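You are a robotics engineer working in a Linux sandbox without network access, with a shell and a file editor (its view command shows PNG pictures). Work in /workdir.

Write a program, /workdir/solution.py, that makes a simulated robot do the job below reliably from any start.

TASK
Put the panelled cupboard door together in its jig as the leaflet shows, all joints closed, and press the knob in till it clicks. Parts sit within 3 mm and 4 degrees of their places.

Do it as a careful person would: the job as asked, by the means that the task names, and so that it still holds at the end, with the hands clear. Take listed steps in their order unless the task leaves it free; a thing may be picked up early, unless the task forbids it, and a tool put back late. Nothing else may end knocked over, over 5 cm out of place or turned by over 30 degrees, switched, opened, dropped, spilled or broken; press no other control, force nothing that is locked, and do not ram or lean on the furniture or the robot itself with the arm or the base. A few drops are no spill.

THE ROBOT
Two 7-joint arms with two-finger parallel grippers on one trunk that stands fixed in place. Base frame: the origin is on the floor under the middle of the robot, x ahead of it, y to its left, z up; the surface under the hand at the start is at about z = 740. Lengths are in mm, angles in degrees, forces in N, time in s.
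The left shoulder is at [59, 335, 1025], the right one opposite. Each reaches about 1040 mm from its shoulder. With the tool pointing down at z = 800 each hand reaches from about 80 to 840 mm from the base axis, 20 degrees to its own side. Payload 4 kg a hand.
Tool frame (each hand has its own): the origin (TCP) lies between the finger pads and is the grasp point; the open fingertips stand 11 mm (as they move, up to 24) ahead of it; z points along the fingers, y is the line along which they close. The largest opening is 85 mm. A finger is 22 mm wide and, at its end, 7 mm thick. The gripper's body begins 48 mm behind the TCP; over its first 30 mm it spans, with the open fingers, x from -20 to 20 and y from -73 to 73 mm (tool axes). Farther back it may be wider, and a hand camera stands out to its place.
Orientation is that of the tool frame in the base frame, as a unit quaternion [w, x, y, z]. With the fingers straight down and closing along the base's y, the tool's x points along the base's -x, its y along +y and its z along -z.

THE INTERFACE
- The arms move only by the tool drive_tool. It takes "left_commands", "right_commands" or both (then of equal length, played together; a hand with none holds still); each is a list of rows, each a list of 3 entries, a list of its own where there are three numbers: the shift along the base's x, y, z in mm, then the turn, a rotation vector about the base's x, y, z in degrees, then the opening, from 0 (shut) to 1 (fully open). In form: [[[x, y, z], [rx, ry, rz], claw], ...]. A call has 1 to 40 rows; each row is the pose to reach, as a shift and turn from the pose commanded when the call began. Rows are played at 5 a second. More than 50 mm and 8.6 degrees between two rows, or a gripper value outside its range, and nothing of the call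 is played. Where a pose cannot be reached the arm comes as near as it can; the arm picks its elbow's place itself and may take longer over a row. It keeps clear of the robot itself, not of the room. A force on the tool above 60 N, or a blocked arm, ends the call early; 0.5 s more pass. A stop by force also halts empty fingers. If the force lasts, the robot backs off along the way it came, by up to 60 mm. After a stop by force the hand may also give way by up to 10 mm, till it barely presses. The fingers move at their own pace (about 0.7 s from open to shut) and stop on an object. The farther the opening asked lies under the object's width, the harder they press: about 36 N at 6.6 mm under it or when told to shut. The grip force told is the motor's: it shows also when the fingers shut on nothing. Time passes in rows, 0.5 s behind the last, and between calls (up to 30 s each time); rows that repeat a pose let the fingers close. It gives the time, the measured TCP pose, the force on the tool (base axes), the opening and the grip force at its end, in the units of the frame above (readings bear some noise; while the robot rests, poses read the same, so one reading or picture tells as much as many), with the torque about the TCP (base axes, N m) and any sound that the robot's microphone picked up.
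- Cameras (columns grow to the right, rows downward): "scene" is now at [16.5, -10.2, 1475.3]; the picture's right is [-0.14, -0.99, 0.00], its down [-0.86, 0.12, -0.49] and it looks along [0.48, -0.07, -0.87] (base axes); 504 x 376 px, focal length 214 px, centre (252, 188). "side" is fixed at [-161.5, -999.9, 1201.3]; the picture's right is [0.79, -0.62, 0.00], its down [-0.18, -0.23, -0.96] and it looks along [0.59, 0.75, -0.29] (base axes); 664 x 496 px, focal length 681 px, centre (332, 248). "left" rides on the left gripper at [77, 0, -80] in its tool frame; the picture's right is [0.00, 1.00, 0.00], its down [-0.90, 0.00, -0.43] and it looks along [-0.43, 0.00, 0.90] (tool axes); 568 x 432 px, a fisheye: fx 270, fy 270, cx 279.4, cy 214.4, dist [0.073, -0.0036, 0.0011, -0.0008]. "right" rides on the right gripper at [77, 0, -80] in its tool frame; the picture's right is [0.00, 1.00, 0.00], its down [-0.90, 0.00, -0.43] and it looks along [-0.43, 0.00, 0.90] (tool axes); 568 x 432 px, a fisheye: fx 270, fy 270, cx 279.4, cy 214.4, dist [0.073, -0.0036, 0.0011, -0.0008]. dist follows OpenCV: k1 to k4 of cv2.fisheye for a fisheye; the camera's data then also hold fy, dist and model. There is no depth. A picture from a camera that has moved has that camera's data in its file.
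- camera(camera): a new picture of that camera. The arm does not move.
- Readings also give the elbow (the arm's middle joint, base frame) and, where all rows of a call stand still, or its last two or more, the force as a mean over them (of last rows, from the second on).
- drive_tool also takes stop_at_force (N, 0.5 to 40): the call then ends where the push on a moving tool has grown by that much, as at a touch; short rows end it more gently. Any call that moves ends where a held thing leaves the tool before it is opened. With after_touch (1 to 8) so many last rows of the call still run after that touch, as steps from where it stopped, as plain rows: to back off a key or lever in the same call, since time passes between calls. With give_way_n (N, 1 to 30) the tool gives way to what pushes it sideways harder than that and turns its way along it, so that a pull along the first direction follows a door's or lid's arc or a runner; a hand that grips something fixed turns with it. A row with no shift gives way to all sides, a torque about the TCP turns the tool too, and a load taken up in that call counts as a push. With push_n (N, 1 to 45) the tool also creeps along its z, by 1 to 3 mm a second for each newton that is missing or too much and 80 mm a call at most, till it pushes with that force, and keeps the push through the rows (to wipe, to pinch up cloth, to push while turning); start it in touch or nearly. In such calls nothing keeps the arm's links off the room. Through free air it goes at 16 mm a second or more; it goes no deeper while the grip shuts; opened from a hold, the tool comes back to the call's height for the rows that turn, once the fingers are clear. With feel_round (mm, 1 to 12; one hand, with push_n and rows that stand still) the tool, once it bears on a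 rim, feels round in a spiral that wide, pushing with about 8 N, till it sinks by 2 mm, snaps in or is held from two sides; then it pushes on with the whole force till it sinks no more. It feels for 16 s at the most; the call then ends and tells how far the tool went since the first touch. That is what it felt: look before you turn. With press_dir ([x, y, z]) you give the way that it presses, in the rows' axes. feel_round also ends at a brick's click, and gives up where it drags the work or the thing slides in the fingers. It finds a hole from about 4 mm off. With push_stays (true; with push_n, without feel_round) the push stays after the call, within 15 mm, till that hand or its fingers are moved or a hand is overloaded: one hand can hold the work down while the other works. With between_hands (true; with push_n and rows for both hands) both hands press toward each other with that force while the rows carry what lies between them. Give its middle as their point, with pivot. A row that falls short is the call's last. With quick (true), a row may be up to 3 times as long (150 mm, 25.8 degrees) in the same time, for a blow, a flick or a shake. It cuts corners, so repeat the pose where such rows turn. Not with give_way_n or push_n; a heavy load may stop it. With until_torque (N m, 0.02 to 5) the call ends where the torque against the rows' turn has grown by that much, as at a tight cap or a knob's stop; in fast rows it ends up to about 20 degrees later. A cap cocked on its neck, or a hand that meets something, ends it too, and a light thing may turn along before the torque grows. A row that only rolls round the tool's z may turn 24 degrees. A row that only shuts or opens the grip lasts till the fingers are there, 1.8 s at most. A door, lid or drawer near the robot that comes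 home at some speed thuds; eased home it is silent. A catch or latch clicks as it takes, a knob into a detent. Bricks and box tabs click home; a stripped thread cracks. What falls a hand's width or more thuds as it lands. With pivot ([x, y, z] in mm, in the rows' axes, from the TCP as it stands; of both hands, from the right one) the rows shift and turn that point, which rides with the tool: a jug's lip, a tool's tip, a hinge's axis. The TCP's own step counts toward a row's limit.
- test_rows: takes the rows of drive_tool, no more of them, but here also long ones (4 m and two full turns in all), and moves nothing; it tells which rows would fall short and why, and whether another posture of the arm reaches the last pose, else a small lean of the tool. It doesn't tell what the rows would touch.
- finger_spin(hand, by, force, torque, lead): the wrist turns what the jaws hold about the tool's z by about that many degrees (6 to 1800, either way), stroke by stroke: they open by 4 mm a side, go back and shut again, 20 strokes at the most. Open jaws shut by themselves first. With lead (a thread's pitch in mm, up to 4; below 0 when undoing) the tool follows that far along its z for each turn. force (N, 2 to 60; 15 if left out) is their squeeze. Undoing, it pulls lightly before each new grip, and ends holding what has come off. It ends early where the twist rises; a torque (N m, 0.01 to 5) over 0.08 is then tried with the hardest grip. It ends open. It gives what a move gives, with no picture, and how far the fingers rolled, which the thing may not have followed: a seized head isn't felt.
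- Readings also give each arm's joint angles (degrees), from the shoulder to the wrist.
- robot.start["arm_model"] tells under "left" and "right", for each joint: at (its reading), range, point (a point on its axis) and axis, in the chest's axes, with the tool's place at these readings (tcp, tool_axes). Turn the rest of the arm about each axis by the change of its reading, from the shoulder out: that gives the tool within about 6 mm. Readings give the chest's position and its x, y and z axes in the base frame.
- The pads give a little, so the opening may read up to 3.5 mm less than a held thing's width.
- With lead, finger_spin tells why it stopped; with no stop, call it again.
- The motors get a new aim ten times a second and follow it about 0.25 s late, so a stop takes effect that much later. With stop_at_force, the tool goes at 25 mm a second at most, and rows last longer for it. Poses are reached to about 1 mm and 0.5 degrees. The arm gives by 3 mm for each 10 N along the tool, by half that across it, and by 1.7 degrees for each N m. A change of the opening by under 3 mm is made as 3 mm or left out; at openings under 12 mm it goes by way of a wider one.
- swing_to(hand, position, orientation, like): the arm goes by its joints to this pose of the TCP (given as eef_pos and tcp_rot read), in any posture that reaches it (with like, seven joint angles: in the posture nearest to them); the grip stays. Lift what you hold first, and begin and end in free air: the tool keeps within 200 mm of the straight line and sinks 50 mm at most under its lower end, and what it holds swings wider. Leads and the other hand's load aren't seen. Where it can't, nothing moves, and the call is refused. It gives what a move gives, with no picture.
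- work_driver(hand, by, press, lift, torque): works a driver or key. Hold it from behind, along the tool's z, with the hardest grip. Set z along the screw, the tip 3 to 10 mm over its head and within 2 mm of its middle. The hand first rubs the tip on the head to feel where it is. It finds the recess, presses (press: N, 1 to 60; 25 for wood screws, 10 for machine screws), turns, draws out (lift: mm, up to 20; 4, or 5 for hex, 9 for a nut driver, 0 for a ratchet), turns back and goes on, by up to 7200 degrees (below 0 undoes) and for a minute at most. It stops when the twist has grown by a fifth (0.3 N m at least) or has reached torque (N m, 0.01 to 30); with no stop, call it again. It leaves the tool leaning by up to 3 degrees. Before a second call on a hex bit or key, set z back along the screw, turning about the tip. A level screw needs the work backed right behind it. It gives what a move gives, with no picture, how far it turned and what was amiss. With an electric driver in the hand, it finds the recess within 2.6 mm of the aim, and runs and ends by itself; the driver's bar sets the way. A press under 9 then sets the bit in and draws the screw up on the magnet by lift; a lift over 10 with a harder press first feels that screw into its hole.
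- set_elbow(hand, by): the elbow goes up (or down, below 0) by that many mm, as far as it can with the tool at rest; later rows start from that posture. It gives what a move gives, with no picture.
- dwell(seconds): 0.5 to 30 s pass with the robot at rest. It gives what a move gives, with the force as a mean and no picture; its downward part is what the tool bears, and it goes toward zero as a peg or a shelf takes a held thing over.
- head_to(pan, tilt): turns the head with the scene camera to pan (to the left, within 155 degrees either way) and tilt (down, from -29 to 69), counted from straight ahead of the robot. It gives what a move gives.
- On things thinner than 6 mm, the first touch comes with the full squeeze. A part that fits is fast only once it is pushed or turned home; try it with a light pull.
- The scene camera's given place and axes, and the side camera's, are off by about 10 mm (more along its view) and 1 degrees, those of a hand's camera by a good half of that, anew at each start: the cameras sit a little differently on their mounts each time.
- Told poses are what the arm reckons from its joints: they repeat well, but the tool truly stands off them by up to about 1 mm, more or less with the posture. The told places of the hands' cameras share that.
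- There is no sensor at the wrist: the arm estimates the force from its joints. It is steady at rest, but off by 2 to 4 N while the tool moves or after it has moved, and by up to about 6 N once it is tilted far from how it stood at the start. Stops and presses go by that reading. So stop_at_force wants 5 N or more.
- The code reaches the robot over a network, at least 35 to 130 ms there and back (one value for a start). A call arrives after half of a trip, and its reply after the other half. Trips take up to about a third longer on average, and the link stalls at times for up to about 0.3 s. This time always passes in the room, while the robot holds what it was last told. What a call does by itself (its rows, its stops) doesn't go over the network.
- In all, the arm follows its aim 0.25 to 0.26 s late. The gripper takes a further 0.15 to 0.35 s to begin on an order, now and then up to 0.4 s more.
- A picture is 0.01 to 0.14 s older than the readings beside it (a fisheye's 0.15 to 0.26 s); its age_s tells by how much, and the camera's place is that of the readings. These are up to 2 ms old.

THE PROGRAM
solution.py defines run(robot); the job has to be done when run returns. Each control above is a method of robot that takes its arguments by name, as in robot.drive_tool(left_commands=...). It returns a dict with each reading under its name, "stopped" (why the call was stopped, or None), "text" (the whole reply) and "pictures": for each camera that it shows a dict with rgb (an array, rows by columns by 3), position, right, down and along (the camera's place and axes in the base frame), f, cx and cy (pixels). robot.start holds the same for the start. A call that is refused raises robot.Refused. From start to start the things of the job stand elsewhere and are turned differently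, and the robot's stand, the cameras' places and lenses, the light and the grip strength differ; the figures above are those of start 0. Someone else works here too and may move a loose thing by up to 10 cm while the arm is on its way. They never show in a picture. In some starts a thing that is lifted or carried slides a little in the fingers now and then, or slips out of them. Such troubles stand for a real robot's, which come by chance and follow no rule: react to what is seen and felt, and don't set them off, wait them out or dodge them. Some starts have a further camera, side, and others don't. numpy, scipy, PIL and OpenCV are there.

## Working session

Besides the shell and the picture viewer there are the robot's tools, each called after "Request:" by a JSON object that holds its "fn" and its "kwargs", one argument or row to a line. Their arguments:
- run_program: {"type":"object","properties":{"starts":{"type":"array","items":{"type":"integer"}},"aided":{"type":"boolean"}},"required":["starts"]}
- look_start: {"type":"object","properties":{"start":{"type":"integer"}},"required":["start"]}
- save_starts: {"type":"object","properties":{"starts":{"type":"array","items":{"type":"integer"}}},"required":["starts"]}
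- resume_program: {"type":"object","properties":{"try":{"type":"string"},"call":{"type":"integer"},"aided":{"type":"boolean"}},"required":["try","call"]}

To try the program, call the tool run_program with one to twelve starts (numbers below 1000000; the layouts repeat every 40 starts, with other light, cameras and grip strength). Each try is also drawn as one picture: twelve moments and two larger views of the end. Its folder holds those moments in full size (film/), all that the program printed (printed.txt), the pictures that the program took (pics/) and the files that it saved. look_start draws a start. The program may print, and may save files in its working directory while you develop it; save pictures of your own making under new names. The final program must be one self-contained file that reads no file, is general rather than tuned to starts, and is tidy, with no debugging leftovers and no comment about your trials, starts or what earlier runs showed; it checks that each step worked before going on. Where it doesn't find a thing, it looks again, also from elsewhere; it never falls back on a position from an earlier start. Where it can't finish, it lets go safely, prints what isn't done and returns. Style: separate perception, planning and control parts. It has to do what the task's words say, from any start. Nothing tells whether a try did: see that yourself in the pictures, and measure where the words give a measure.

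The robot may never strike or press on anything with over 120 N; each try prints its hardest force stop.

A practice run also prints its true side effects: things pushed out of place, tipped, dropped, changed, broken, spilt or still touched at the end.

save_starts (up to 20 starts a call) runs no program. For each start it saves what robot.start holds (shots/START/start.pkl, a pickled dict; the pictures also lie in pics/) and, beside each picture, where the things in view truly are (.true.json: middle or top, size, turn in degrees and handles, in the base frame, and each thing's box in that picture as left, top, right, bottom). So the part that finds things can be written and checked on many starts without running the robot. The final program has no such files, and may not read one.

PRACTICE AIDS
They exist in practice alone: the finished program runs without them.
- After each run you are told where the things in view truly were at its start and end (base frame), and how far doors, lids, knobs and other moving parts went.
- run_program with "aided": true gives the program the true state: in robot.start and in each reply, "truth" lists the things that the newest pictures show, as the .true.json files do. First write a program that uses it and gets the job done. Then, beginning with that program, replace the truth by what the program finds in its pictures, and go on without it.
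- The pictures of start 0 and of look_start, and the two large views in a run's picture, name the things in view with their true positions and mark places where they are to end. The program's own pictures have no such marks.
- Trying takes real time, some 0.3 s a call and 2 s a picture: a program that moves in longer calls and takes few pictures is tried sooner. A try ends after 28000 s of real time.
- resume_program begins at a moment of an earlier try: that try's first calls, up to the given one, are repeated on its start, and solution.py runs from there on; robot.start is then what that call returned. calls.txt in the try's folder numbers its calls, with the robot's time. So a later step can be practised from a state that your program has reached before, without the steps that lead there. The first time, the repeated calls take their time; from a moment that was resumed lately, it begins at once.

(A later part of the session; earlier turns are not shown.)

```bash
cd /workdir && cat src/p5_job.py
```

```text
# =============================================================================
# The job
# =============================================================================

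class Scout:
    """Looks round with the hand cameras and keeps the scene true to the bench."""

    def __init__(self, rig, scene, pilot):
        self.rig, self.scene, self.pilot = rig, scene, pilot

    def tour(self, poses_of):
        views = []
        for hand in self.rig.hands.values():
            self.pilot.park(hand.other)
            hand.open(FULL_GAP)
            views += [hand.look() for T in poses_of(hand.side) if self.pilot.try_travel(hand, T)]
        return views

    def get_bearings(self):
        """Find the jig, calibrate the cameras on it, then find all the rest."""
        scene, lenses = self.scene, [hand.lens for hand in self.rig.hands.values()]
        scene.clutter = [obstacle("unseen", shift(Z * BENCH), (200, 1200), span(900), (0, 150))]
        views = []
        for move in (0 * X, 70 * X, -70 * X):
            views += self.tour(lambda side: [shift(move) @ T for T in survey_poses(side)])
            for lens in lenses:
                balance(lens, [view for view in views if view.lens is lens])
            jig = find_jig(views)
            if jig:
                scene.clutter = [obstacle("unseen", jig.T, (-400, 400), span(900), (0, 50)),
                                 obstacle("unseen", jig.T, (-60, 400), (-400, -180), (0, 135))]
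                close = self.tour(lambda side: calibration_poses(side, jig))
                if calibrate(close + nearest_views(views, jig, [], 4), jig, lenses) > 0.7:
                    scene.jig = jig
                    find_furniture(views + close, scene)
                    return self.take_stock(views + close)
        raise Trouble("the jig was not found")

    def lacking(self, family):
        """How many parts of a family are neither in the door nor known on the bench."""
        known = self.scene.loose + list(self.scene.door.values())
        return sum(slot.kind.endswith(family) for slot in SLOTS.values()) - sum(b.kind.endswith(family) for b in known)

    def take_stock(self, views=None):
        """Find every loose part, with more and more views while any is lacking."""
        scene = self.scene
        views = views or self.tour(survey_poses)
        scene.loose = [part for part in scene.loose if self.still_there(views, part)]
        corners = [(130, -290, -50), (120, 0, 0), (60, 330, 30), (-170, -300, -30), (-150, 0, 0), (-150, 380, 30)]
        for x, y, azimuth in corners + [(None, None, None)]:
            level = self.find_parts(views)
            scene.clutter = find_clutter(level, scene)
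            if x is None or not any(self.lacking(family) for family in ("stile", "rail", "panel", "knob")):
                break
            for turned_by in (-45, 45):
                views += self.pilot.view_of(apply(scene.jig.T, (x, y, 10)), bearing(azimuth + turned_by, 62), 270)
        self.identify(views)

    def still_there(self, views, part):
        before = part.T
        return locate(views, part, self.scene.things(), (1, 1, 1, 1, 1, 1)) > SURE and distance(before, part.T)[0] < 4

    def find_parts(self, views):
        scene = self.scene
        for panel in racked_panels(scene.rack) if scene.rack else []:
            taken = any(np.linalg.norm(body.position - panel.position) < 30 for body in scene.loose)
            if self.lacking("panel") and not taken and locate(views, panel, scene.things(), (0.7, 4, 0.3, 0.3, 1.5, 0.5)) > 0.5:
                scene.loose.append(panel)
        tall = [body for body in scene.things() if body.kind == "panel" or body in scene.door.values()]
        level = Slice(views, BENCH + 16, tall)
        wood = level.oak * unexplained(scene, 3)
        for family in ("stile", "rail"):
            if self.lacking(family):
                scene.loose += find_bars(views, wood, family, self.lacking(family), scene.things())
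        scene.clutter = find_clutter(level, scene)
        for place in knob_places(level, unexplained(scene, 3))[:3]:
            if self.lacking("knob"):
                close = [view for azimuth in (-50, 50) for view in self.pilot.view_of(place, bearing(azimuth, 58), 165)]
                knob = likeliest(close or views, knob_guesses(place), scene.things())
                scene.loose += [knob] if knob else []
        return level

    def identify(self, views):
        """Look at the edges of unknown stiles and rails till their grooves tell what they are."""
        scene = self.scene
        bars = [body for body in scene.loose if body.kind in ("stile", "rail")]
        signs = {bar: {side: groove_sign(views, bar, side, scene.things()) for side in (1, -1)} for bar in bars}
        edges = sorted(itertools.product(bars, (1, -1)), key=lambda edge: self.awkwardness(*edge))
        for bar, side in edges + edges:
            self.name_bars(views, signs)
            normal = side * bar.T[:3, 1]
            if bar.kind in ("stile", "rail") and not signs[bar][side] and normal[2] > -0.5:
                points = edge_face(bar, side, (-5, 0, 5))[::3].reshape(-1, 3) + 0.5 * normal
                near = self.pilot.view_of(points, normal + 0.7 * Z, 185, cone=48)
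                if near:
                    locate(near + views, bar, scene.things(), (1, 1, 0.3, 0.3, 0.3, 0.7), reach=0)
                    views = near + views
                    signs[bar][side] = groove_sign(views, bar, side, scene.things())
        self.name_bars(views, signs)

    @staticmethod
    def awkwardness(bar, side):
        normal = side * bar.T[:3, 1]
        return np.linalg.norm((bar.position + 200 * normal - (350, 0, 0))[:2]) - 400 * normal[2]

    def name_bars(self, views, signs):
        """Give each bar whose edges are known well enough its kind, with its y toward its groove."""
        scene = self.scene
        for bar, sign in list(signs.items()) * 2:
            if bar.kind == "rail" and (sum(sign.values()) == 2 or not self.lacking("end rail")):
                kind = "middle rail"
            elif bar.kind == "rail" and sign[1] != sign[-1] and (-1 in sign.values() or not self.lacking("middle rail")):
                kind = "end rail"
            elif bar.kind == "stile" and sign[1] != sign[-1]:
                kind = "plain stile"
            else:
                continue
            T = bar.T @ turn(Z, 180 * (sign[1] < sign[-1]))
            if bar.kind == "stile":
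                ways = [(hole_sign(views, bar.at(T @ way), scene.things(bar)), T @ way) for way in HALF_TURNS[::2]]
                seen, drilled = max(ways, key=lambda way: way[0])
                if self.lacking("drilled stile") and (seen > 0 or not self.lacking("plain stile")):
                    kind, T = "drilled stile", drilled
                elif not self.lacking("plain stile"):
                    continue
            bar.kind, bar.shape, bar.T = kind, SHAPES[kind], T


class Joiner:
    """Puts the door together, stage by stage."""

    ATTEMPTS = 6

    def __init__(self, robot):
        self.rig, self.scene = Rig(robot), Scene()
        self.pilot = Pilot(self.rig, self.scene)
        self.scout = Scout(self.rig, self.scene, self.pilot)

    def work(self):
        self.scout.get_bearings()
        for stage in STAGES:
            failures = 0
            while self.open_slots(stage):
                try:
                    self.advance(stage)
                except Trouble as trouble:
                    failures += 1
                    if failures >= self.ATTEMPTS:
                        raise
                    print(f"Looking again, since {trouble}.")
                    self.free_hands()
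                    self.scout.take_stock()

    def open_slots(self, names=tuple(SLOTS)):
        return [SLOTS[name] for name in names if name not in self.scene.door]

    # ---- Deciding ----

    def plans(self, part, slot, more=()):
        """Plans for a part and a slot, with these further bodies in the way."""
        fixed = Boxes([body for body in self.scene.obstacles(part) if body not in (part, self.moving)] + list(more))
        goal = self.scene.jig.T @ slot.T
        plans = plans_for(part, slot, goal, (LEFT, RIGHT), fixed)
        if slot.kind == "knob":
            plans = [plan for plan in plans if plan.grip.T[0, 2] > 0.6]
        return plans

    moving = None

    def cost(self, part, slots, more=()):
        return min([plan.cost for slot in slots for plan in self.plans(part, slot, more)[:1]], default=np.inf)

    def built_before(self, slot):
        """The parts, not yet there, that will stand in the jig when this slot's turn comes."""
        earlier = itertools.takewhile(lambda stage: slot.name not in stage, STAGES)
        return [Body(s.kind, self.scene.jig.T @ s.T) for stage in earlier for s in self.open_slots(stage)]

    def advance(self, stage):
        """Do the next thing that this stage needs: seat a part, or first lay one somewhere handier."""
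        scene, slots = self.scene, self.open_slots(stage)
        if stage is STAGES[1] and len(slots) == len(stage) and self.fetch_from_behind():
            return
        pairs = {(part, slot): self.plans(part, slot) for slot in slots for part in scene.loose if part.kind == slot.kind}
        costs = {pair: min(plans[0].cost, 9) if plans else 9 for pair, plans in pairs.items()}

        def in_all(pair):
            part, slot = pair
            return costs[pair] + sum(cost for (p, s), cost in costs.items() if s.kind == slot.kind and p is not part and s is not slot)

        chosen = [pair for pair in pairs if in_all(pair) <= min(in_all(p) for p in pairs if p[1].kind == pair[1].kind)]
        ready = [pair for pair in chosen if costs[pair] < 5]
        if ready:
            return self.install(pairs[min(ready, key=costs.get)])
        unknown = [(part, None) for part in scene.loose if part.kind in ("stile", "rail") and slots[0].kind.endswith(part.kind)]
        for part, slot in chosen + unknown:
            if self.lay_elsewhere(part, [slot] if slot else []):
                return
        for pair in chosen:
            if pairs[pair]:
                return self.install(pairs[pair])
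        raise Trouble(f"no {slots[0].kind} can be {'taken' if chosen else 'found'}")

    def fetch_from_behind(self):
        """Move a part that the growing door would shut in; tells whether one was moved."""
        for part in self.scene.loose:
            slots = [slot for slot in self.open_slots() if slot.kind.endswith(part.kind)]
            if part.kind != "panel" and part not in self.fetched:
                door = self.built_before(SLOTS["right panel"] if part.kind.endswith("rail") else slots[0])
                options = picks(part, (LEFT, RIGHT), Boxes(self.scene.obstacles(part) + door))
                if not options or options[0].cost > 3:
                    self.fetched.append(part)
                    if self.lay_elsewhere(part, slots):
                        return True
        return False

    fetched = []

    # ---- Taking and laying down ----

    def take(self, part, options):
        """Grip a part by the first of these picks that the arm gets to, lift it, and give that pick."""
        scene = self.scene
        for pick in options:
            hand, tool = self.rig.hands[pick.side], pick.tool(part)
            above = shift(pick.lift(part)) @ tool
            hand.open(pick.opening)
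            try:
                self.pilot.travel(hand, within_reach(hand.side, (shift(30 * Z) @ above)[None], REACH - 2)[0], [above, tool])
                break
            except Trouble:
                if pick is options[-1]:
                    raise
        before = part.T
        spread = {"knob": (2, 2, 0.5, 2, 2, 5), "panel": (1, 3, 0.3, 0.3, 1, 0.7)}.get(part.kind, (3, 3, 0.3, 0.3, 0.3, 2))
        if locate([hand.look()], part, scene.things(), spread) < 0.5 or distance(before, part.T)[0] > 8:
            raise Trouble(f"the {part.kind} is not where it was")
        tool, lift = pick.tool(part), pick.lift(part)
        hand.go(shift(lift) @ tool)
        hand.settle(shift(lift) @ tool, 0.6)
        if hand.feel(tool, 10) and distance(hand.T, tool)[0] > 3:
            hand.go(shift(lift) @ tool)
            raise Trouble(f"the fingers met something at the {part.kind}")
        if not hand.shut(pick.grip.width):
            hand.open(pick.opening)
            hand.go(shift(lift) @ tool)
            raise Trouble(f"the fingers did not shut on the {part.kind}")
        part.T = part.T @ pick.stance
        hand.carry(part, pick.grip)
        hand.go(shift(lift) @ hand.T)
        return pick

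    def let_go(self, hand):
        hand.open(release_gap(hand.grip))
        hand.go(hand.T @ shift(-Z * RETREAT))

    def lay_down(self, hand, goal):
        part = hand.load
        self.pilot.travel(hand, hand.tool_for(shift(30 * Z) @ goal), [hand.tool_for(goal)])
        self.measure_load(hand, [hand.look()])
        hand.go(hand.tool_for(shift(15 * Z) @ goal))
        hand.feel(hand.tool_for(goal), 6)
        self.let_go(hand)
        part.T = goal
        if locate([hand.look()], part, self.scene.things(), (3, 3, 0.3, 1, 1, 8 if part.kind == "knob" else 2)) < 0.5:
            raise Trouble(f"the {part.kind} does not lie where it was put")

    def lay_elsewhere(self, part, slots):
        """Lay a part where it can be taken for one of the slots; tells whether a way was found."""
        options = picks(part, (LEFT, RIGHT), Boxes(self.scene.obstacles(part)))
        if not options or part.kind == "panel":
            return False
        self.moving = part
        known = [slot for slot in slots if slot.kind == part.kind]
        ways = shifts_for(part, options, self.scene,
                          lambda moved: self.cost(moved, known, self.built_before(known[0])) if known else 0.0)[:4]
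        self.moving = None
        if not ways:
            return False
        pick = self.take(part, [pick for _, pick, _ in ways])
        self.lay_down(self.rig.hands[pick.side], next(goal for _, p, goal in ways if p is pick))
        self.scout.identify([])
        return True

    def free_hands(self):
        """Lay down whatever the hands hold, and open them."""
        for hand in self.rig.hands.values():
            if hand.load:
                holding = [Pick(hand.side, Grip(inv(hand.held), hand.grip.width, 0), np.eye(4), 0, 0)]
                ways = shifts_for(hand.load, holding, self.scene, lambda moved: 0.0)
                if ways:
                    self.lay_down(hand, ways[0][2])
            if not hand.load:
                hand.open(max(hand.gap + 10, 30) if hand.claw == 0 else hand.gap)

    # ---- Passing and seating ----

    def measure_load(self, hand, views, roughly=True):
        """Fit the held part, and the door with it, to the views; the part may have slid between the pads."""
        scene, part = self.scene, hand.load
        spread = (4, 0.5, 4, 0.4, 3, 0.4) if roughly else (0.7, 0.4, 0.7, 0.3, 0.5, 0.3)
        if part.kind == "knob":
            spread = np.add(spread, (0, 0, 0, 2, 5 if roughly else 2, 2))
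        free = Free(part, spread, hand.T)
        if roughly:
            search(views, free, scene.things(), 24)
        others = [Free(scene.jig.at(scene.jig.T), (0.2, 0.2, 0.1, 0.02, 0.02, 0.05))]
        others += [Free(body, (0.4, 0.4, 0.3, 0.2, 0.2, 0.2)) for body in scene.door.values()]
        fit(views, [free] + others, others[0].bodies + [body for body in scene.things() if body is not scene.jig])
        if free.match < 0.45:
            part.T = hand.T @ hand.held
            raise Trouble(f"the {part.kind} cannot be made out in the hand")
        hand.held = inv(hand.T) @ part.T

    def hand_over(self, giver, plan):
        taker, part = giver.other, plan.part
        self.pilot.travel(giver, giver.tool_for(plan.meeting))
        self.measure_load(giver, [giver.look()])
        taker.open(plan.grip.width + 22)
        tool = part.T @ plan.grip.T
        self.pilot.travel(taker, tool @ shift(-Z * RETREAT), [tool])
        self.measure_load(giver, [giver.look(), taker.look()])
        tool = part.T @ plan.grip.T
        taker.settle(tool @ shift(-Z * 40), 0.6)
        touched = taker.feel(tool, 10)
        if not touched:
            taker.settle(tool)
        if touched or not taker.shut(plan.grip.width):
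            taker.open(plan.grip.width + 22)
            taker.go(tool @ shift(-Z * RETREAT))
            raise Trouble(f"the {part.kind} could not be passed over")
        taker.carry(part, plan.grip)
        giver.open(giver.grip.width + 22)
        giver.go(giver.T @ shift(-Z * RETREAT))
        return taker

    def install(self, plans):
        plans = plans[:4]
        pick = self.take(plans[0].part, [plan.pick for plan in plans])
        plan = next(plan for plan in plans if plan.pick is pick)
        hand = self.rig.hands[pick.side]
        if plan.meeting is not None:
            hand = self.hand_over(hand, plan)
        self.bring(hand, plan)
        if plan.slot.kind == "knob":
            self.press_knob(hand, plan)
        else:
            self.slide_in(hand, plan)
        self.let_go(hand)
        self.confirm(hand, plan)

    def aim(self, hand, plan, short):
        """The tool pose that holds the part so far short of its seat."""
        goal = seat(plan.slot, self.scene.jig, self.scene.door) @ plan.symmetry
        if plan.slot.kind == "knob":
            goal = frame(X, X) if False else goal
        return hand.tool_for(shift(-plan.slot.way * short) @ goal)

    def joint(self, slot, lead):
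        """Points about the joint that a part is to enter, at the place where it enters."""
        T = shift(-slot.way * slot.travel) @ self.scene.jig.T @ slot.T
        points = apply(T, SHAPES[slot.kind].skin)
        front = points[points @ slot.way > (points @ slot.way).max() - 1]
        return front[::len(front) // 12 + 1] - slot.way * lead - 11 * X * (slot.kind != "knob")

    def watch(self, hand, plan, azimuth, elevation):
        away = 230 if plan.slot.kind.endswith("stile") else 165
        return self.pilot.view_of(self.joint(plan.slot, 2), bearing(azimuth * hand.other.side, elevation), away, [hand.other], 35)

    def bring(self, hand, plan):
        """Hold the part just before its joint, lined up by what both cameras show."""
        travel = plan.slot.travel
        self.pilot.park(hand.other)
        self.pilot.travel(hand, self.aim(hand, plan, travel + 24), [self.aim(hand, plan, travel), self.aim(hand, plan, 0)])
        side_view = (75, 12) if plan.slot.kind == "knob" else (55, 22)
        self.measure_load(hand, [hand.look()] + self.watch(hand, plan, *side_view))
        for _ in range(3):
            hand.settle(self.aim(hand, plan, travel + HOVER))
            self.measure_load(hand, [hand.look(), hand.other.look()], roughly=False)
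            length, angle = distance(hand.T, self.aim(hand, plan, travel + HOVER))
            if length < 0.8 and angle < 0.4:
                break
        hand.settle(self.aim(hand, plan, travel + HOVER), 0.15)

    def short_of_seat(self, hand, plan):
        return (self.aim(hand, plan, 0)[:3, 3] - hand.T[:3, 3]) @ plan.slot.way

    def slide_in(self, hand, plan):
        """Lower the part by feel; where it lands on a rim, lift it and try a little to the side."""
        travel = plan.slot.travel
        for nudge in ((0, 0), (0.9, 0), (-0.9, 0), (0, 0.9), (0, -0.9), (1.8, 0), (-1.8, 0), (0, 1.8), (0, -1.8)):
            aside = shift((*nudge, 0))
            hand.settle(aside @ self.aim(hand, plan, travel + 3))
            hand.feel(aside @ self.aim(hand, plan, -2), 8, 2.5)
            if self.short_of_seat(hand, plan) < 1.2:
                return
        raise Trouble(f"the {plan.slot.name} does not go in")

    def press_knob(self, hand, plan):
        helper, stile = hand.other, self.scene.door["top stile"]
        presser = [self.aim(hand, plan, short) for short in (0, 20)]
        _, tool = brace_for(stile, helper.side, presser, Boxes(self.scene.obstacles(stile)))
        if tool is None:
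            raise Trouble("the door cannot be held")
        helper.open(THICKNESS + 14)
        self.pilot.travel(helper, tool @ shift(-Z * RETREAT), [tool])
        helper.settle(tool @ shift(-Z * 35), 0.5)
        helper.feel(tool, 8)
        helper.settle(tool)
        helper.shut(THICKNESS)
        for force in (8, 20, 35):
            hand.feel(self.aim(hand, plan, -12), force, 2.0)
        hand.settle(hand.T)
        hand.open(release_gap(hand.grip))
        helper.open(THICKNESS + 14)
        helper.go(helper.T @ shift(-Z * RETREAT))

    def confirm(self, hand, plan):
        """See that the part sits in its place, and count it to the door."""
        scene, part = self.scene, plan.part
        goal = seat(plan.slot, scene.jig, scene.door)
        part.T = goal
        match = locate([hand.look(), hand.other.look()], part, scene.things(), (0.7, 0.7, 1.5, 0.4, 0.4, 0.4))
        length, angle = distance(part.T, goal)
        if match < 0.4 or length > 2.5 or angle > 2.5:
            raise Trouble(f"the {plan.slot.name} does not sit in its place")
        scene.loose.remove(part)
        scene.door[plan.slot.name] = part

    def leave(self):
        try:
            self.free_hands()
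        finally:
            for hand in self.rig.hands.values():
                self.pilot.park(hand)


def run(robot):
    joiner = Joiner(robot)
    try:
        joiner.work()
    except Trouble as trouble:
        print(f"Giving up, since {trouble}.")
    try:
        joiner.leave()
    except Trouble as trouble:
        print(f"The hands could not be cleared, since {trouble}.")
    undone = [slot.name for slot in joiner.open_slots()]
    print("Not done: " + ", ".join(undone) + "." if undone else "The door is together and its knob is in.")
```

```bash
cd /workdir && cat dev/build.py dev/tail.py dev/hooks.py dev/dbg.py dev/mont.py; nproc; free -g; ls runs
```

```text
import glob,sys
src=''.join(open(f).read() for f in sorted(glob.glob('/workdir/src/p[1-5]*.py')))
if 'final' not in sys.argv:
    extra=''.join(open(a).read() for a in sys.argv[1:])
    src+='\n_HOOKS = %r\n'%(open('/workdir/dev/hooks.py').read()+extra)+open('/workdir/dev/tail.py').read()
open('/workdir/solution.py','w').write(src)
compile(src,'solution.py','exec'); print(len(src.split('\n')),'lines')


# ---------------- dev only ----------------
import pickle as _pk, time as _time, traceback as _tb, os as _os, functools as _ft
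np.set_printoptions(precision=2, suppress=True, linewidth=200)
_LOG = []
_N = [0]
def dlog(*a):
    _LOG.append('[%3d] ' % _N[0] + ' '.join(str(x) for x in a))
    if _os.environ.get('ECHO'): print(_LOG[-1])
class _Rec:
    def __init__(s, robot):
        s._r = robot; s.start = robot.start; s.Refused = robot.Refused; s.tape = []
    def __getattr__(s, name):
        def f(**kw):
            _N[0] += 1
            try: rep = getattr(s._r, name)(**kw)
            except s.Refused as e:
                s.tape.append((name, kw, ('refused', str(e)))); dlog('REFUSED', name, e); raise
            s.tape.append((name, kw, rep))
            if rep.get('stopped'): dlog('  stopped:', rep['stopped'][:150])
            if name == 'test_rows' and 'short' in rep['text']: dlog('  oracle:', rep['text'][:170])
            snd = [l for l in rep.get('text', '').split('\n') if 'sound' in l or 'hear' in l]
            if snd: dlog('  SOUND', snd)
            return rep
        return f
def _rv(T): return Rotation.from_matrix(T[:3, :3]).as_rotvec(degrees=True)
def _wrap(owner, name, after=None, before=None):
    g = owner if isinstance(owner, dict) else None
    old = g[name] if g is not None else getattr(owner, name)
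    @_ft.wraps(old)
    def new(*a, **k):
        st = before(*a, **k) if before else None
        r = old(*a, **k)
        if after: after(r, st, *a, **k)
        return r
    if g is not None: g[name] = new
    else: setattr(owner, name, new)
_G = globals()
exec(_HOOKS)
_run = run
def run(robot):
    rec = _Rec(robot); t0 = _time.process_time()
    try: _run(rec)
    except BaseException as e:
        if not isinstance(e, StopIteration): print(_tb.format_exc()[-1200:])
        dlog(_tb.format_exc())
        if _os.environ.get('ECHO'): raise
    finally:
        if not _os.environ.get('REPLAY'):
            dlog('cpu', round(_time.process_time() - t0), 'pics', sum(t[0] == 'camera' for t in rec.tape))
            open('log.txt', 'w').write('\n'.join(_LOG) + '\n')
            _pk.dump((rec.start, rec.tape), open('tape.pkl', 'wb'))
_wrap(_G,'calibrate',lambda r,s,v,j,l: dlog('calibrate %.2f'%r,len(v),j.position,_rv(j.T),[x.mount for x in l]))
_wrap(Scout,'take_stock',lambda r,s,me,*a: [dlog('  stock',b.kind,b.position,b.T[:3,0],b.T[:3,1]) for b in me.scene.loose]+[dlog('  clutter',[(b.position[:2].round(),b.shape.boxes[0,1].round()) for b in me.scene.clutter])])
_wrap(_G,'groove_depth',lambda r,s,*a: dlog('  groove %.2f'%r))
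_wrap(_G,'likeliest',lambda r,s,v,g,t: dlog('  likeliest',g[0][0].kind,r.position if r else None))
_wrap(Joiner,'take',before=lambda me,p,o: dlog('TAKE',p.kind,p.position,o[0].side,'cost %.1f'%o[0].cost,'toolz',o[0].tool(p)[:3,2]),after=lambda r,s,me,p,o: dlog('  taken option',o.index(r),'gap',me.rig.hands[r.side].gap,me.rig.hands[r.side].joints.round()))
_wrap(Joiner,'install',before=lambda me,pl: dlog('INSTALL',pl[0].slot.name,'%.1f'%pl[0].cost))
_wrap(Joiner,'lay_down',before=lambda me,h,g: dlog('LAY',h.load.kind,g[:3,3],g[:3,0]))
_wrap(Joiner,'hand_over',before=lambda me,h,p: dlog('HANDOVER',p.meeting[:3,3],p.meeting[:3,0],p.pick.grip.T[:3,3],p.grip.T[:3,3]))
_wrap(Joiner,'measure_load',before=lambda me,h,*a,**k: h.held.copy(),after=lambda r,s,me,h,v,**k: dlog('  load',len(v),'moved(tool)',(h.held@inv(s))[:3,3],_rv(h.held@inv(s)),'match %.2f'%_FR[0][0].match,_FR[0][0].count,'err',_FR[0][0].error))
_FR=[None]
_wrap(_G,'fit',before=lambda v,f,*a,**k: _FR.__setitem__(0,f))
_wrap(Hand,'feel',before=lambda h,*a: h.T.copy(),after=lambda r,s,h,g,*a: dlog('  feel',h.name,r,'went',h.T[:3,3]-s[:3,3],'left',g[:3,3]-h.T[:3,3],'F',h.force))
_wrap(Joiner,'confirm',after=lambda r,s,me,h,p: dlog('CONFIRMED',p.slot.name,step_between(me.scene.jig.T@p.slot.T,p.part.T),'%.2f'%_FR[0][0].match))
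_wrap(Joiner,'short_of_seat',after=lambda r,*a: dlog('  short %.2f'%r))
_wrap(Trouble,'__init__',before=lambda me,*a: dlog('TROUBLE',*a))
_wrap(Pilot,'try_travel',after=lambda r,s,me,h,g,*a: r or dlog('  no way',h.name,h.T[:3,3].round(),g[:3,3].round(),g[:3,2]))
_wrap(Pilot,'take_post',after=lambda r,s,me,hs,p,t,*a: dlog('  post',r and (r.name,unit((r.T@CAMERA)[:3,3]-np.atleast_2d(p).mean(0)),unit(t),r.joints.round())))
def _sw(r,s,h,g,q):
    e=np.abs(h.joints-q).max()
    if e>8: dlog('  swing off',h.name,q.round(),h.joints.round())
_wrap(Hand,'swing',after=_sw)
import pickle,time,glob,os
for _f in sorted(glob.glob('/workdir/src/p[1-4]*.py')): exec(open(_f).read())
np.set_printoptions(precision=2,suppress=True,linewidth=170)
def qpose(rep,h):
    q=rep[h+'_tcp_rot']; return pose(Rotation.from_quat([q[1],q[2],q[3],q[0]]).as_matrix(),rep[h+'_eef_pos'])
def mkview(pic,rep,h,lenses):
    hands=[Body('hand',qpose(rep,k),hand_shape(min(85,round(rep[k+'_finger_gap'])),k==h)) for k in ('left','right')]
    return View(pic,lenses[h],hands)
def overlay(view,bodies,scene,sc=3,crop=True,pad=25,gain=1.4,rot=True):
    im=np.clip(view.raw*view.lens.gains*gain,0,255).astype(np.uint8)
    im=cv2.resize(im,None,fx=sc,fy=sc,interpolation=cv2.INTER_CUBIC); allp=[]
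    for b in bodies:
        e=Edges(view,view.colours(),b,scene,3)
        if not len(e.points): continue
        pl,st=e.peaks(); m=np.abs(pl).min(1); allp.append(e.pixels)
        for p,mm in zip(e.pixels,m):
            cv2.circle(im,tuple(np.round(((p+0.5)*sc-0.5)*16).astype(int)),14,(0,255,0) if mm<0.9 else (255,0,255),-1,cv2.LINE_AA,4)
    if crop and allp:
        p=np.concatenate(allp); lo=np.maximum((p.min(0)-pad)*sc,0).astype(int); hi=((p.max(0)+pad)*sc).astype(int)
        im=im[lo[1]:hi[1],lo[0]:hi[0]]
    return im[::-1,::-1] if rot else im
def sheet(f,ims,W=1600):
    rows=[];cur=[]
    for i in ims:
        if i.ndim==2: i=np.repeat((np.clip(i,0,1)*255).astype(np.uint8)[...,None],3,2)
        i=np.clip(i,0,255).astype(np.uint8)[:,:W]
        if sum(c.shape[1]+2 for c in cur)+i.shape[1]>W and cur: rows.append(cur);cur=[]
        cur.append(i)
    rows.append(cur); out=[]
    for r in rows:
        h=max(i.shape[0] for i in r); a=np.concatenate([np.pad(i,((0,h+2-i.shape[0]),(0,2),(0,0))) for i in r],1); out.append(a)
    w=max(a.shape[1] for a in out)
    cv2.imwrite(f,np.concatenate([np.pad(a,((0,0),(0,w-a.shape[1]),(0,0))) for a in out],0)[:,:,::-1])
def load_survey(s):
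    start,out=pickle.load(open(f'/workdir/runs/008_start{s}/views.pkl','rb'))
    L={'left':Lens(),'right':Lens()}
    V=[(tag,h,mkview(pic,rep,h,L)) for tag,h,rep,pic,_ in out]
    return start,L,V
import json
def truth(s):
    T={}
    for f in glob.glob(f'/workdir/shots/{s}/pics/*.true.json'):
        for t in json.load(open(f))['things']: T[(t['name'],tuple(t['centre']))]=t
    return list(T.values())
def truth_scene(s):
    T=truth(s); sc=Scene()
    pan=sorted([t['centre'] for t in T if 'panel' in t['name']])
    jx=round((pan[0][0]-13)/50)*50+18
    if len(pan)==1 and False: pass
    jy=pan[0][1]+275
    sc.jig=Body('jig',shift((jx,jy,740))); sc.rack=Body('rack',shift((jx+30,jy-275,740)))
    sc.furniture=[Body('shelf',shift((jx+210.6,jy+30,740)))]
    sc.clutter=[obstacle('clutter',shift((jx-45,jy-457,740)),span(180),span(85),(0,45)),obstacle('clutter',shift((jx-170,jy+120,740)),span(20),span(20),(0,22))]
    for x in (-5,65): sc.loose.append(Body('panel',frame(-Y,-X,(jx+x,jy-275,808.5))))
    for t in T:
        n=t['name']
        if 'stile' in n: sc.loose.append(Body('plain stile' if 'plain' in n else 'drilled stile',shift(t['centre'])@turn(Z,t['yaw'])))
        elif 'rail' in n: sc.loose.append(Body('middle rail' if 'double' in n else 'end rail',shift(t['centre'])@turn(Z,t['yaw']-90)))
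        elif 'knob' in n:
            R=turn(Z,t['yaw']+30)@turn(Y,90-t['tilt']); sc.loose.append(Body('knob',shift(t['centre'])@R@shift((-10.5,0,0))))
    return sc
import sys,cv2,numpy as np
# usage: mont.py out cols scale rot files...
out,cols,sc,rot=sys.argv[1],int(sys.argv[2]),float(sys.argv[3]),int(sys.argv[4])
ims=[]
for f in sys.argv[5:]:
    im=cv2.imread(f)
    if rot: im=im[::-1,::-1].copy()
    im=cv2.resize(im,None,fx=sc,fy=sc,interpolation=cv2.INTER_CUBIC if sc>1 else cv2.INTER_AREA)
    cv2.putText(im,f.split('/')[-1],(5,15),0,0.5,(0,255,255),1); ims.append(im)
H=max(i.shape[0] for i in ims);W=max(i.shape[1] for i in ims)
rows=(len(ims)+cols-1)//cols
M=np.zeros((rows*H,cols*W,3),np.uint8)
for k,i in enumerate(ims): M[k//cols*H:k//cols*H+i.shape[0],k%cols*W:k%cols*W+i.shape[1]]=i
cv2.imwrite(out,M)
2
               total        used        free      shared  buff/cache   available
Mem:               3           0           3           0           0           3
Swap:              0           0           0
002_start1
004_start0
005_start0
006_start0
007_start0
008_start0
008_start1
008_start10
008_start13
008_start27
008_start33
009_start0
010_start0
```

```bash
cd /workdir && ls runs/010_start0 runs/010_start0/film | head -40; cut -c1-220 runs/010_start0/log.txt | sed -n 1,200p | grep -v "no way\|post " | head -130
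```

```text
runs/010_start0:
calls.txt
film
film.png
log.txt
pics
printed.txt
solution.py
tape.pkl

runs/010_start0/film:
00_0s.png
01_24s.png
02_68s.png
03_92s.png
04_131s.png
05_192s.png
06_247s.png
07_354s.png
08_439s.png
09_544s.png
10_755s.png
11_820s.png
[  1]   swing off right [-113.   13. -102.  101.   13.   82.  109.] [-106.   14.  -93.  100.   14.   81.  111.]
[ 14]   swing off left [-113.   13. -102.  101.   13.   82.  109.] [-105.   14.  -92.   99.   14.   82.  111.]
[ 27]   swing off right [-113.   13. -102.  101.   13.   82.  109.] [-105.   14.  -92.   99.   14.   82.  111.]
[ 44]   swing off left [-113.   13. -102.  101.   13.   82.  109.] [-105.   14.  -92.  100.   14.   82.  111.]
[ 54] calibrate 0.93 11 [617.96 -39.71 740.06] [0.   0.03 0.03] [array([ 6.6 ,  0.32, -1.58,  0.89, -0.56, -0.21]), array([-1.89, -1.73,  5.5 , -0.3 ,  0.22,  0.2 ])]
[ 60]   likeliest knob [ 368.49 -125.39  753.62]
[ 63]   groove -0.01
[ 68]   groove 1.13
[ 74]   groove -0.01
[ 78]   groove 1.23
[ 85]   groove -0.01
[ 85]   groove -0.05
[ 92]   groove 1.26
[ 92]   groove 0.85
[ 92]   stock panel [ 613.15 -314.76  808.3 ] [ 0. -1.  0.] [-0.  0.  1.]
[ 92]   stock panel [ 682.78 -314.49  808.28] [-0. -1.  0.] [-0.  0.  1.]
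[ 92]   stock drilled stile [502.36 203.97 749.79] [ 0.96 -0.27  0.  ] [0.27 0.96 0.01]
[ 92]   stock plain stile [617.26 328.39 749.7 ] [ 1.   -0.07  0.  ] [0.07 1.   0.  ]
[ 92]   stock end rail [ 470.45 -350.71  749.69] [ 0.93  0.37 -0.  ] [-0.37  0.93 -0.01]
[ 92]   stock middle rail [ 465.3  -152.38  749.32] [-0.51  0.86  0.  ] [-0.86 -0.51  0.01]
[ 92]   stock end rail [448.73 -24.72 749.49] [-0.98  0.2  -0.  ] [-0.2  -0.98  0.  ]
[ 92]   stock knob [ 368.49 -125.39  753.62] [ 0.36 -0.9  -0.26] [ 0.92  0.39 -0.06]
[ 92]   clutter [(array([ 574., -496.]), array([ 86., 180.,  48.])), (array([448.,  81.]), array([21., 20., 24.]))]
[ 92] INSTALL bottom stile 2.4
[ 92] TAKE plain stile [617.26 328.39 749.7 ] 1 cost 0.5 toolz [ 0.34 -0.02 -0.94]
[105]   feel left False went [  1.1  -1.8 -33.6] left [ 0.01  0.89 -0.02] F [ 1.6 -0.4 -0.5]
[107]   taken option 0 gap 35.8 [ -31.   47.  -46.  110. -108.  -31.  -58.]
[107] HANDOVER [ 400.    0. 1000.] [-0.5  -0.87  0.  ] [-36.55   0.    17.99] [ 4.59 12.62  0.  ]
[113]   load 1 moved(tool) [1.85 0.02 0.2 ] [-0.08  2.39 -0.13] match 1.00 102 err [2.19 0.32 1.09 0.36 0.12 0.17]
[120]   load 2 moved(tool) [-0.91  0.07  0.94] [ 0.08  0.03 -0.06] match 0.95 201 err [1.85 0.28 0.84 0.35 0.07 0.17]
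[124]   feel right False went [-22.3  29.4 -19.1] left [ 0.23 -1.12  0.25] F [-5.2  0.6 -1.2]
[132]   swing off left [-113.   13. -102.  101.   13.   82.  109.] [-106.   14.  -93.  100.   14.   81.  111.]
[144]   load 2 moved(tool) [ 3.82 -0.06  2.37] [-0.07 -0.44  0.07] match 0.75 236 err [0.27 0.21 0.16 0.34 0.06 0.13]
[150]   load 2 moved(tool) [-0.39  0.08  0.09] [-0.02  0.06 -0.08] match 0.82 278 err [0.3  0.19 0.17 0.25 0.06 0.11]
[157]   feel right False went [  0.2   0.7 -29.4] left [-0.3  -0.56 -3.28] F [-1.  -0.1  4.3]
[157]   short 1.28
[161]   stopped: stopped in row 13 (right hand): the force on the tool changed by as much as was asked; the commanded pose now lies on the row's line, as far along as 
[161]   feel right True went [ -0.2  -0.2 -28.9] left [ 0.4   0.04 -3.38] F [-1.5  0.2  1.6]
[161]   short 1.38
[165]   feel right False went [  1.8   0.8 -28.3] left [-0.5  -0.76 -3.28] F [0.  0.5 4.7]
[165]   short 1.28
[169]   feel right False went [ -0.1  -0.4 -28. ] left [-0.   -0.26 -3.28] F [0.4 1.9 3.1]
[169]   short 1.28
[173]   feel right False went [  1.6   0.6 -27.9] left [-0.6  -0.66 -3.38] F [-1.8  2.3  4.8]
[173]   short 1.38
[177]   stopped: stopped in row 6 (right hand): the force on the tool changed by as much as was asked; the commanded pose now lies on the row's line, as far along as t
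[177]   feel right True went [-1.2  0.2 -6.3] left [  0.8   -0.66 -26.18] F [-1.4  0.4 -0.4]
[177]   short 24.18
[181]   feel right False went [  1.4  -1.  -29.1] left [-1.2   0.14 -3.18] F [1.7 1.7 6.5]
[181]   short 1.18
[186] CONFIRMED bottom stile (array([-0.28,  0.05,  2.47]), array([-0.12, -0.05, -0.07])) 0.93
[186] INSTALL middle rail 0.0
[186] TAKE middle rail [ 465.3  -152.38  749.32] -1 cost 0.0 toolz [-0.37  0.6  -0.71]
[195]   feel right False went [  1.3  -0.8 -33.7] left [-0.84  0.6  -0.15] F [-3.   1.7 -0.1]
[197]   taken option 0 gap 35.8 [-16.  57. -25.  90. -20.  62. 132.]
[201]   swing off left [-113.   13. -102.  101.   13.   82.  109.] [-105.   15.  -94.  100.   15.   82.  109.]
[213]   load 2 moved(tool) [-0.34 -0.05 -0.22] [-0.53 -0.09 -0.07] match 0.94 205 err [0.21 0.22 0.2  0.2  0.14 0.2 ]
[219]   load 2 moved(tool) [ 0.98 -0.14 -0.02] [-0.04 -0.01  0.06] match 0.98 174 err [0.21 0.23 0.23 0.22 0.17 0.22]
[225]   load 2 moved(tool) [ 0.03 -0.07  0.05] [ 0.04 -0.02  0.04] match 0.98 174 err [0.21 0.23 0.23 0.22 0.18 0.22]
[231]   load 2 moved(tool) [-0.16  0.01  0.14] [ 0.06  0.02 -0.  ] match 0.99 174 err [0.21 0.23 0.22 0.22 0.18 0.22]
[238]   stopped: stopped in row 10 (right hand): the force on the tool changed by as much as was asked; the commanded pose now lies on the row's line, as far along as 
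[238]   feel right True went [ -0.5   0.3 -20. ] left [ 0.36  0.23 -3.28] F [ 2.  -0.9  3.6]
[238]   short 1.28
[242]   feel right False went [ -0.5  -0.1 -19.3] left [ 0.26 -0.17 -3.28] F [-1.5 -0.7  7.7]
[242]   short 1.28
[246]   feel right False went [ -0.2   1.1 -19. ] left [ 0.06 -0.37 -3.08] F [ 1.9 -1.9  8. ]
[246]   short 1.08
[251] CONFIRMED middle rail (array([0.77, 0.6 , 1.66]), array([-0.05, -0.08,  0.4 ])) 0.91
[251] INSTALL left rail 0.3
[251] TAKE end rail [448.73 -24.72 749.49] 1 cost 0.2 toolz [-0.49  0.1  -0.87]
[256]   swing off right [-113.   13. -102.  101.   13.   82.  109.] [-105.   14.  -92.  100.   14.   82.  110.]
[267]   feel left False went [ -0.2  -0.4 -34.5] left [0.31 0.64 0.45] F [0.4 1.3 0.9]
[269]   taken option 0 gap 35.8 [ 27.  67. -23.  50.   6.  92. 149.]
[283]   load 2 moved(tool) [ 0.5   0.35 -1.39] [ 0.23  0.11 -0.13] match 0.85 176 err [0.2  0.2  0.25 0.28 0.16 0.19]
[289]   load 2 moved(tool) [-0.17  0.19  0.03] [ 0.09  0.09 -0.06] match 0.85 211 err [0.16 0.19 0.22 0.22 0.13 0.15]
[295]   load 2 moved(tool) [ 0.03 -0.25  0.02] [ 0.03 -0.12  0.12] match 0.87 201 err [0.17 0.19 0.22 0.22 0.13 0.15]
[301]   load 2 moved(tool) [0.17 0.14 0.37] [0.07 0.03 0.06] match 0.85 208 err [0.16 0.18 0.23 0.21 0.13 0.15]
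[308]   stopped: stopped in row 5 (left hand): the force on the tool changed by as much as was asked; the commanded pose now lies on the row's line, as far along as th
[308]   feel left True went [ 0.5 -0.4 -1.1] left [ -0.47  -0.23 -21.17] F [ 1.8 -1.1  0.6]
[308]   short 19.17
[312]   stopped: stopped in row 4 (left hand): the force on the tool changed by as much as was asked; the commanded pose now lies on the row's line, as far along as th
[312]   feel left True went [-0.4 -0.7 -0.6] left [  0.53  -0.03 -21.27] F [ 1.7 -0.6  0.8]
[312]   short 19.27
[316]   stopped: stopped in row 4 (left hand): the force on the tool changed by as much as was asked; the commanded pose now lies on the row's line, as far along as th
[316]   feel left True went [ 1.5  0.3 -0.9] left [ -1.17   0.47 -21.37] F [ 1.1 -0.7  1.1]
[316]   short 19.37
[320]   stopped: stopped in row 5 (left hand): the force on the tool changed by as much as was asked; the commanded pose now lies on the row's line, as far along as th
[320]   feel left True went [ 0.3 -0.6 -2.8] left [ -0.57   0.47 -20.97] F [ 0.5 -0.3  1.3]
[320]   short 18.97
[324]   stopped: stopped in row 4 (left hand): the force on the tool changed by as much as was asked; the commanded pose now lies on the row's line, as far along as th
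[324]   feel left True went [ 0.4 -0.1 -1.5] left [ -0.07  -0.13 -21.37] F [ 1.3 -1.   0.6]
[324]   short 19.37
[328]   stopped: stopped in row 4 (left hand): the force on the tool changed by as much as was asked; the commanded pose now lies on the row's line, as far along as th
[328]   feel left True went [ 0.5 -0.3 -1.4] left [ -0.27   0.97 -21.17] F [ 0.9 -1.4  1.5]
[328]   short 19.17
[332]   stopped: stopped in row 5 (left hand): the force on the tool changed by as much as was asked; the commanded pose now lies on the row's line, as far along as th
[332]   feel left True went [-0.6 -0.5 -4.3] left [  1.43   1.47 -18.17] F [-1.3 -0.6  0.7]
[332]   short 16.17
[336]   stopped: stopped in row 5 (left hand): the force on the tool changed by as much as was asked; the commanded pose now lies on the row's line, as far along as th
[336]   feel left True went [ 0.1 -0.5 -1.8] left [  0.63   0.27 -20.77] F [ 1.1 -0.5  0.3]
[336]   short 18.77
[340]   stopped: stopped in row 4 (left hand): the force on the tool changed by as much as was asked; the commanded pose now lies on the row's line, as far along as th
[340]   feel left True went [ 0.2 -0.2 -1.1] left [  0.33   0.07 -21.07] F [ 0.9 -0.3  1.5]
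[340]   short 19.07
[340] TROUBLE the left rail does not go in
[340] LAY end rail [477.96 -94.71 750.  ] [-0. -1.  0.]
[344]   swing off right [-113.   13. -102.  101.   13.   82.  109.] [-106.   14.  -93.   99.   14.   81.  110.]
[352]   load 1 moved(tool) [-2.81  0.41  2.49] [-0.2   2.29  0.44] match 0.70 89 err [0.3  0.23 0.42 0.33 0.35 0.21]
[354]   feel left False went [ -2.3   1.9 -15.1] left [ 1.52 -1.2  -0.04] F [ 1.  -2.   0.2]
[372]   swing off left [-113.   13. -102.  101.   13.   82.  109.] [-105.   14.  -92.   99.   14.   82.  111.]
[384]   stock panel [ 613.43 -314.85  807.72] [ 0.01 -1.    0.  ] [-0.  0.  1.]
[384]   stock panel [ 682.89 -314.67  807.41] [-0. -1.  0.] [0. 0. 1.]
[384]   stock drilled stile [502.6  203.84 749.25] [ 0.96 -0.27  0.  ] [0.27 0.96 0.03]
[384]   stock end rail [ 470.48 -350.66  749.17] [ 0.93  0.37 -0.01] [-0.37  0.93 -0.01]
[384]   stock end rail [477.5  -92.75 748.85] [ 0. -1.  0.] [1.   0.   0.03]
[384]   stock knob [ 368.73 -125.59  753.  ] [ 0.36 -0.9  -0.26] [ 0.92  0.39 -0.06]
[384]   clutter [(array([ 573., -496.]), array([ 86., 179.,  48.])), (array([446.,  81.]), array([21., 22., 24.]))]
[384] INSTALL right rail 1.2
[384] TAKE end rail [ 470.48 -350.66  749.17] -1 cost 0.3 toolz [-0.46 -0.2  -0.86]
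[394]   feel right False went [ -0.9  -1.2 -33.1] left [ 0.42  0.03 -0.53] F [-3.1 -1.3  0. ]
[396]   taken option 0 gap 35.8 [-24.  66. -58.  81.  48.  94. 160.]
[411]   load 2 moved(tool) [ 1.2  -0.79  0.45] [-0.02 -0.34  0.13] match 0.97 160 err [0.18 0.19 0.24 0.29 0.23 0.19]
[417]   load 2 moved(tool) [-0.2   0.4  -0.11] [-0.06 -0.01 -0.1 ] match 0.96 157 err [0.17 0.18 0.22 0.23 0.21 0.16]
[424]   stopped: stopped in row 10 (right hand): the force on the tool changed by as much as was asked; the commanded pose now lies on the row's line, as far along as 
[424]   feel right True went [  0.6  -0.5 -21.1] left [-0.27  0.27 -2.72] F [ 2.5 -0.5  3.7]
[424]   short 0.72
[429] CONFIRMED right rail (array([1.09, 0.68, 1.11]), array([-0.08, -0.1 , -0.35])) 0.86
[429] TROUBLE no end rail can be taken
[433]   swing off right [-113.   13. -102.  101.   13.   82.  109.] [-105.   14.  -92.   99.   14.   82.  111.]
[436]   swing off left [ -8.  43. -42. 115.  33.   0. 115.] [ -8.  43. -43. 115.  41.   0. 107.]
```

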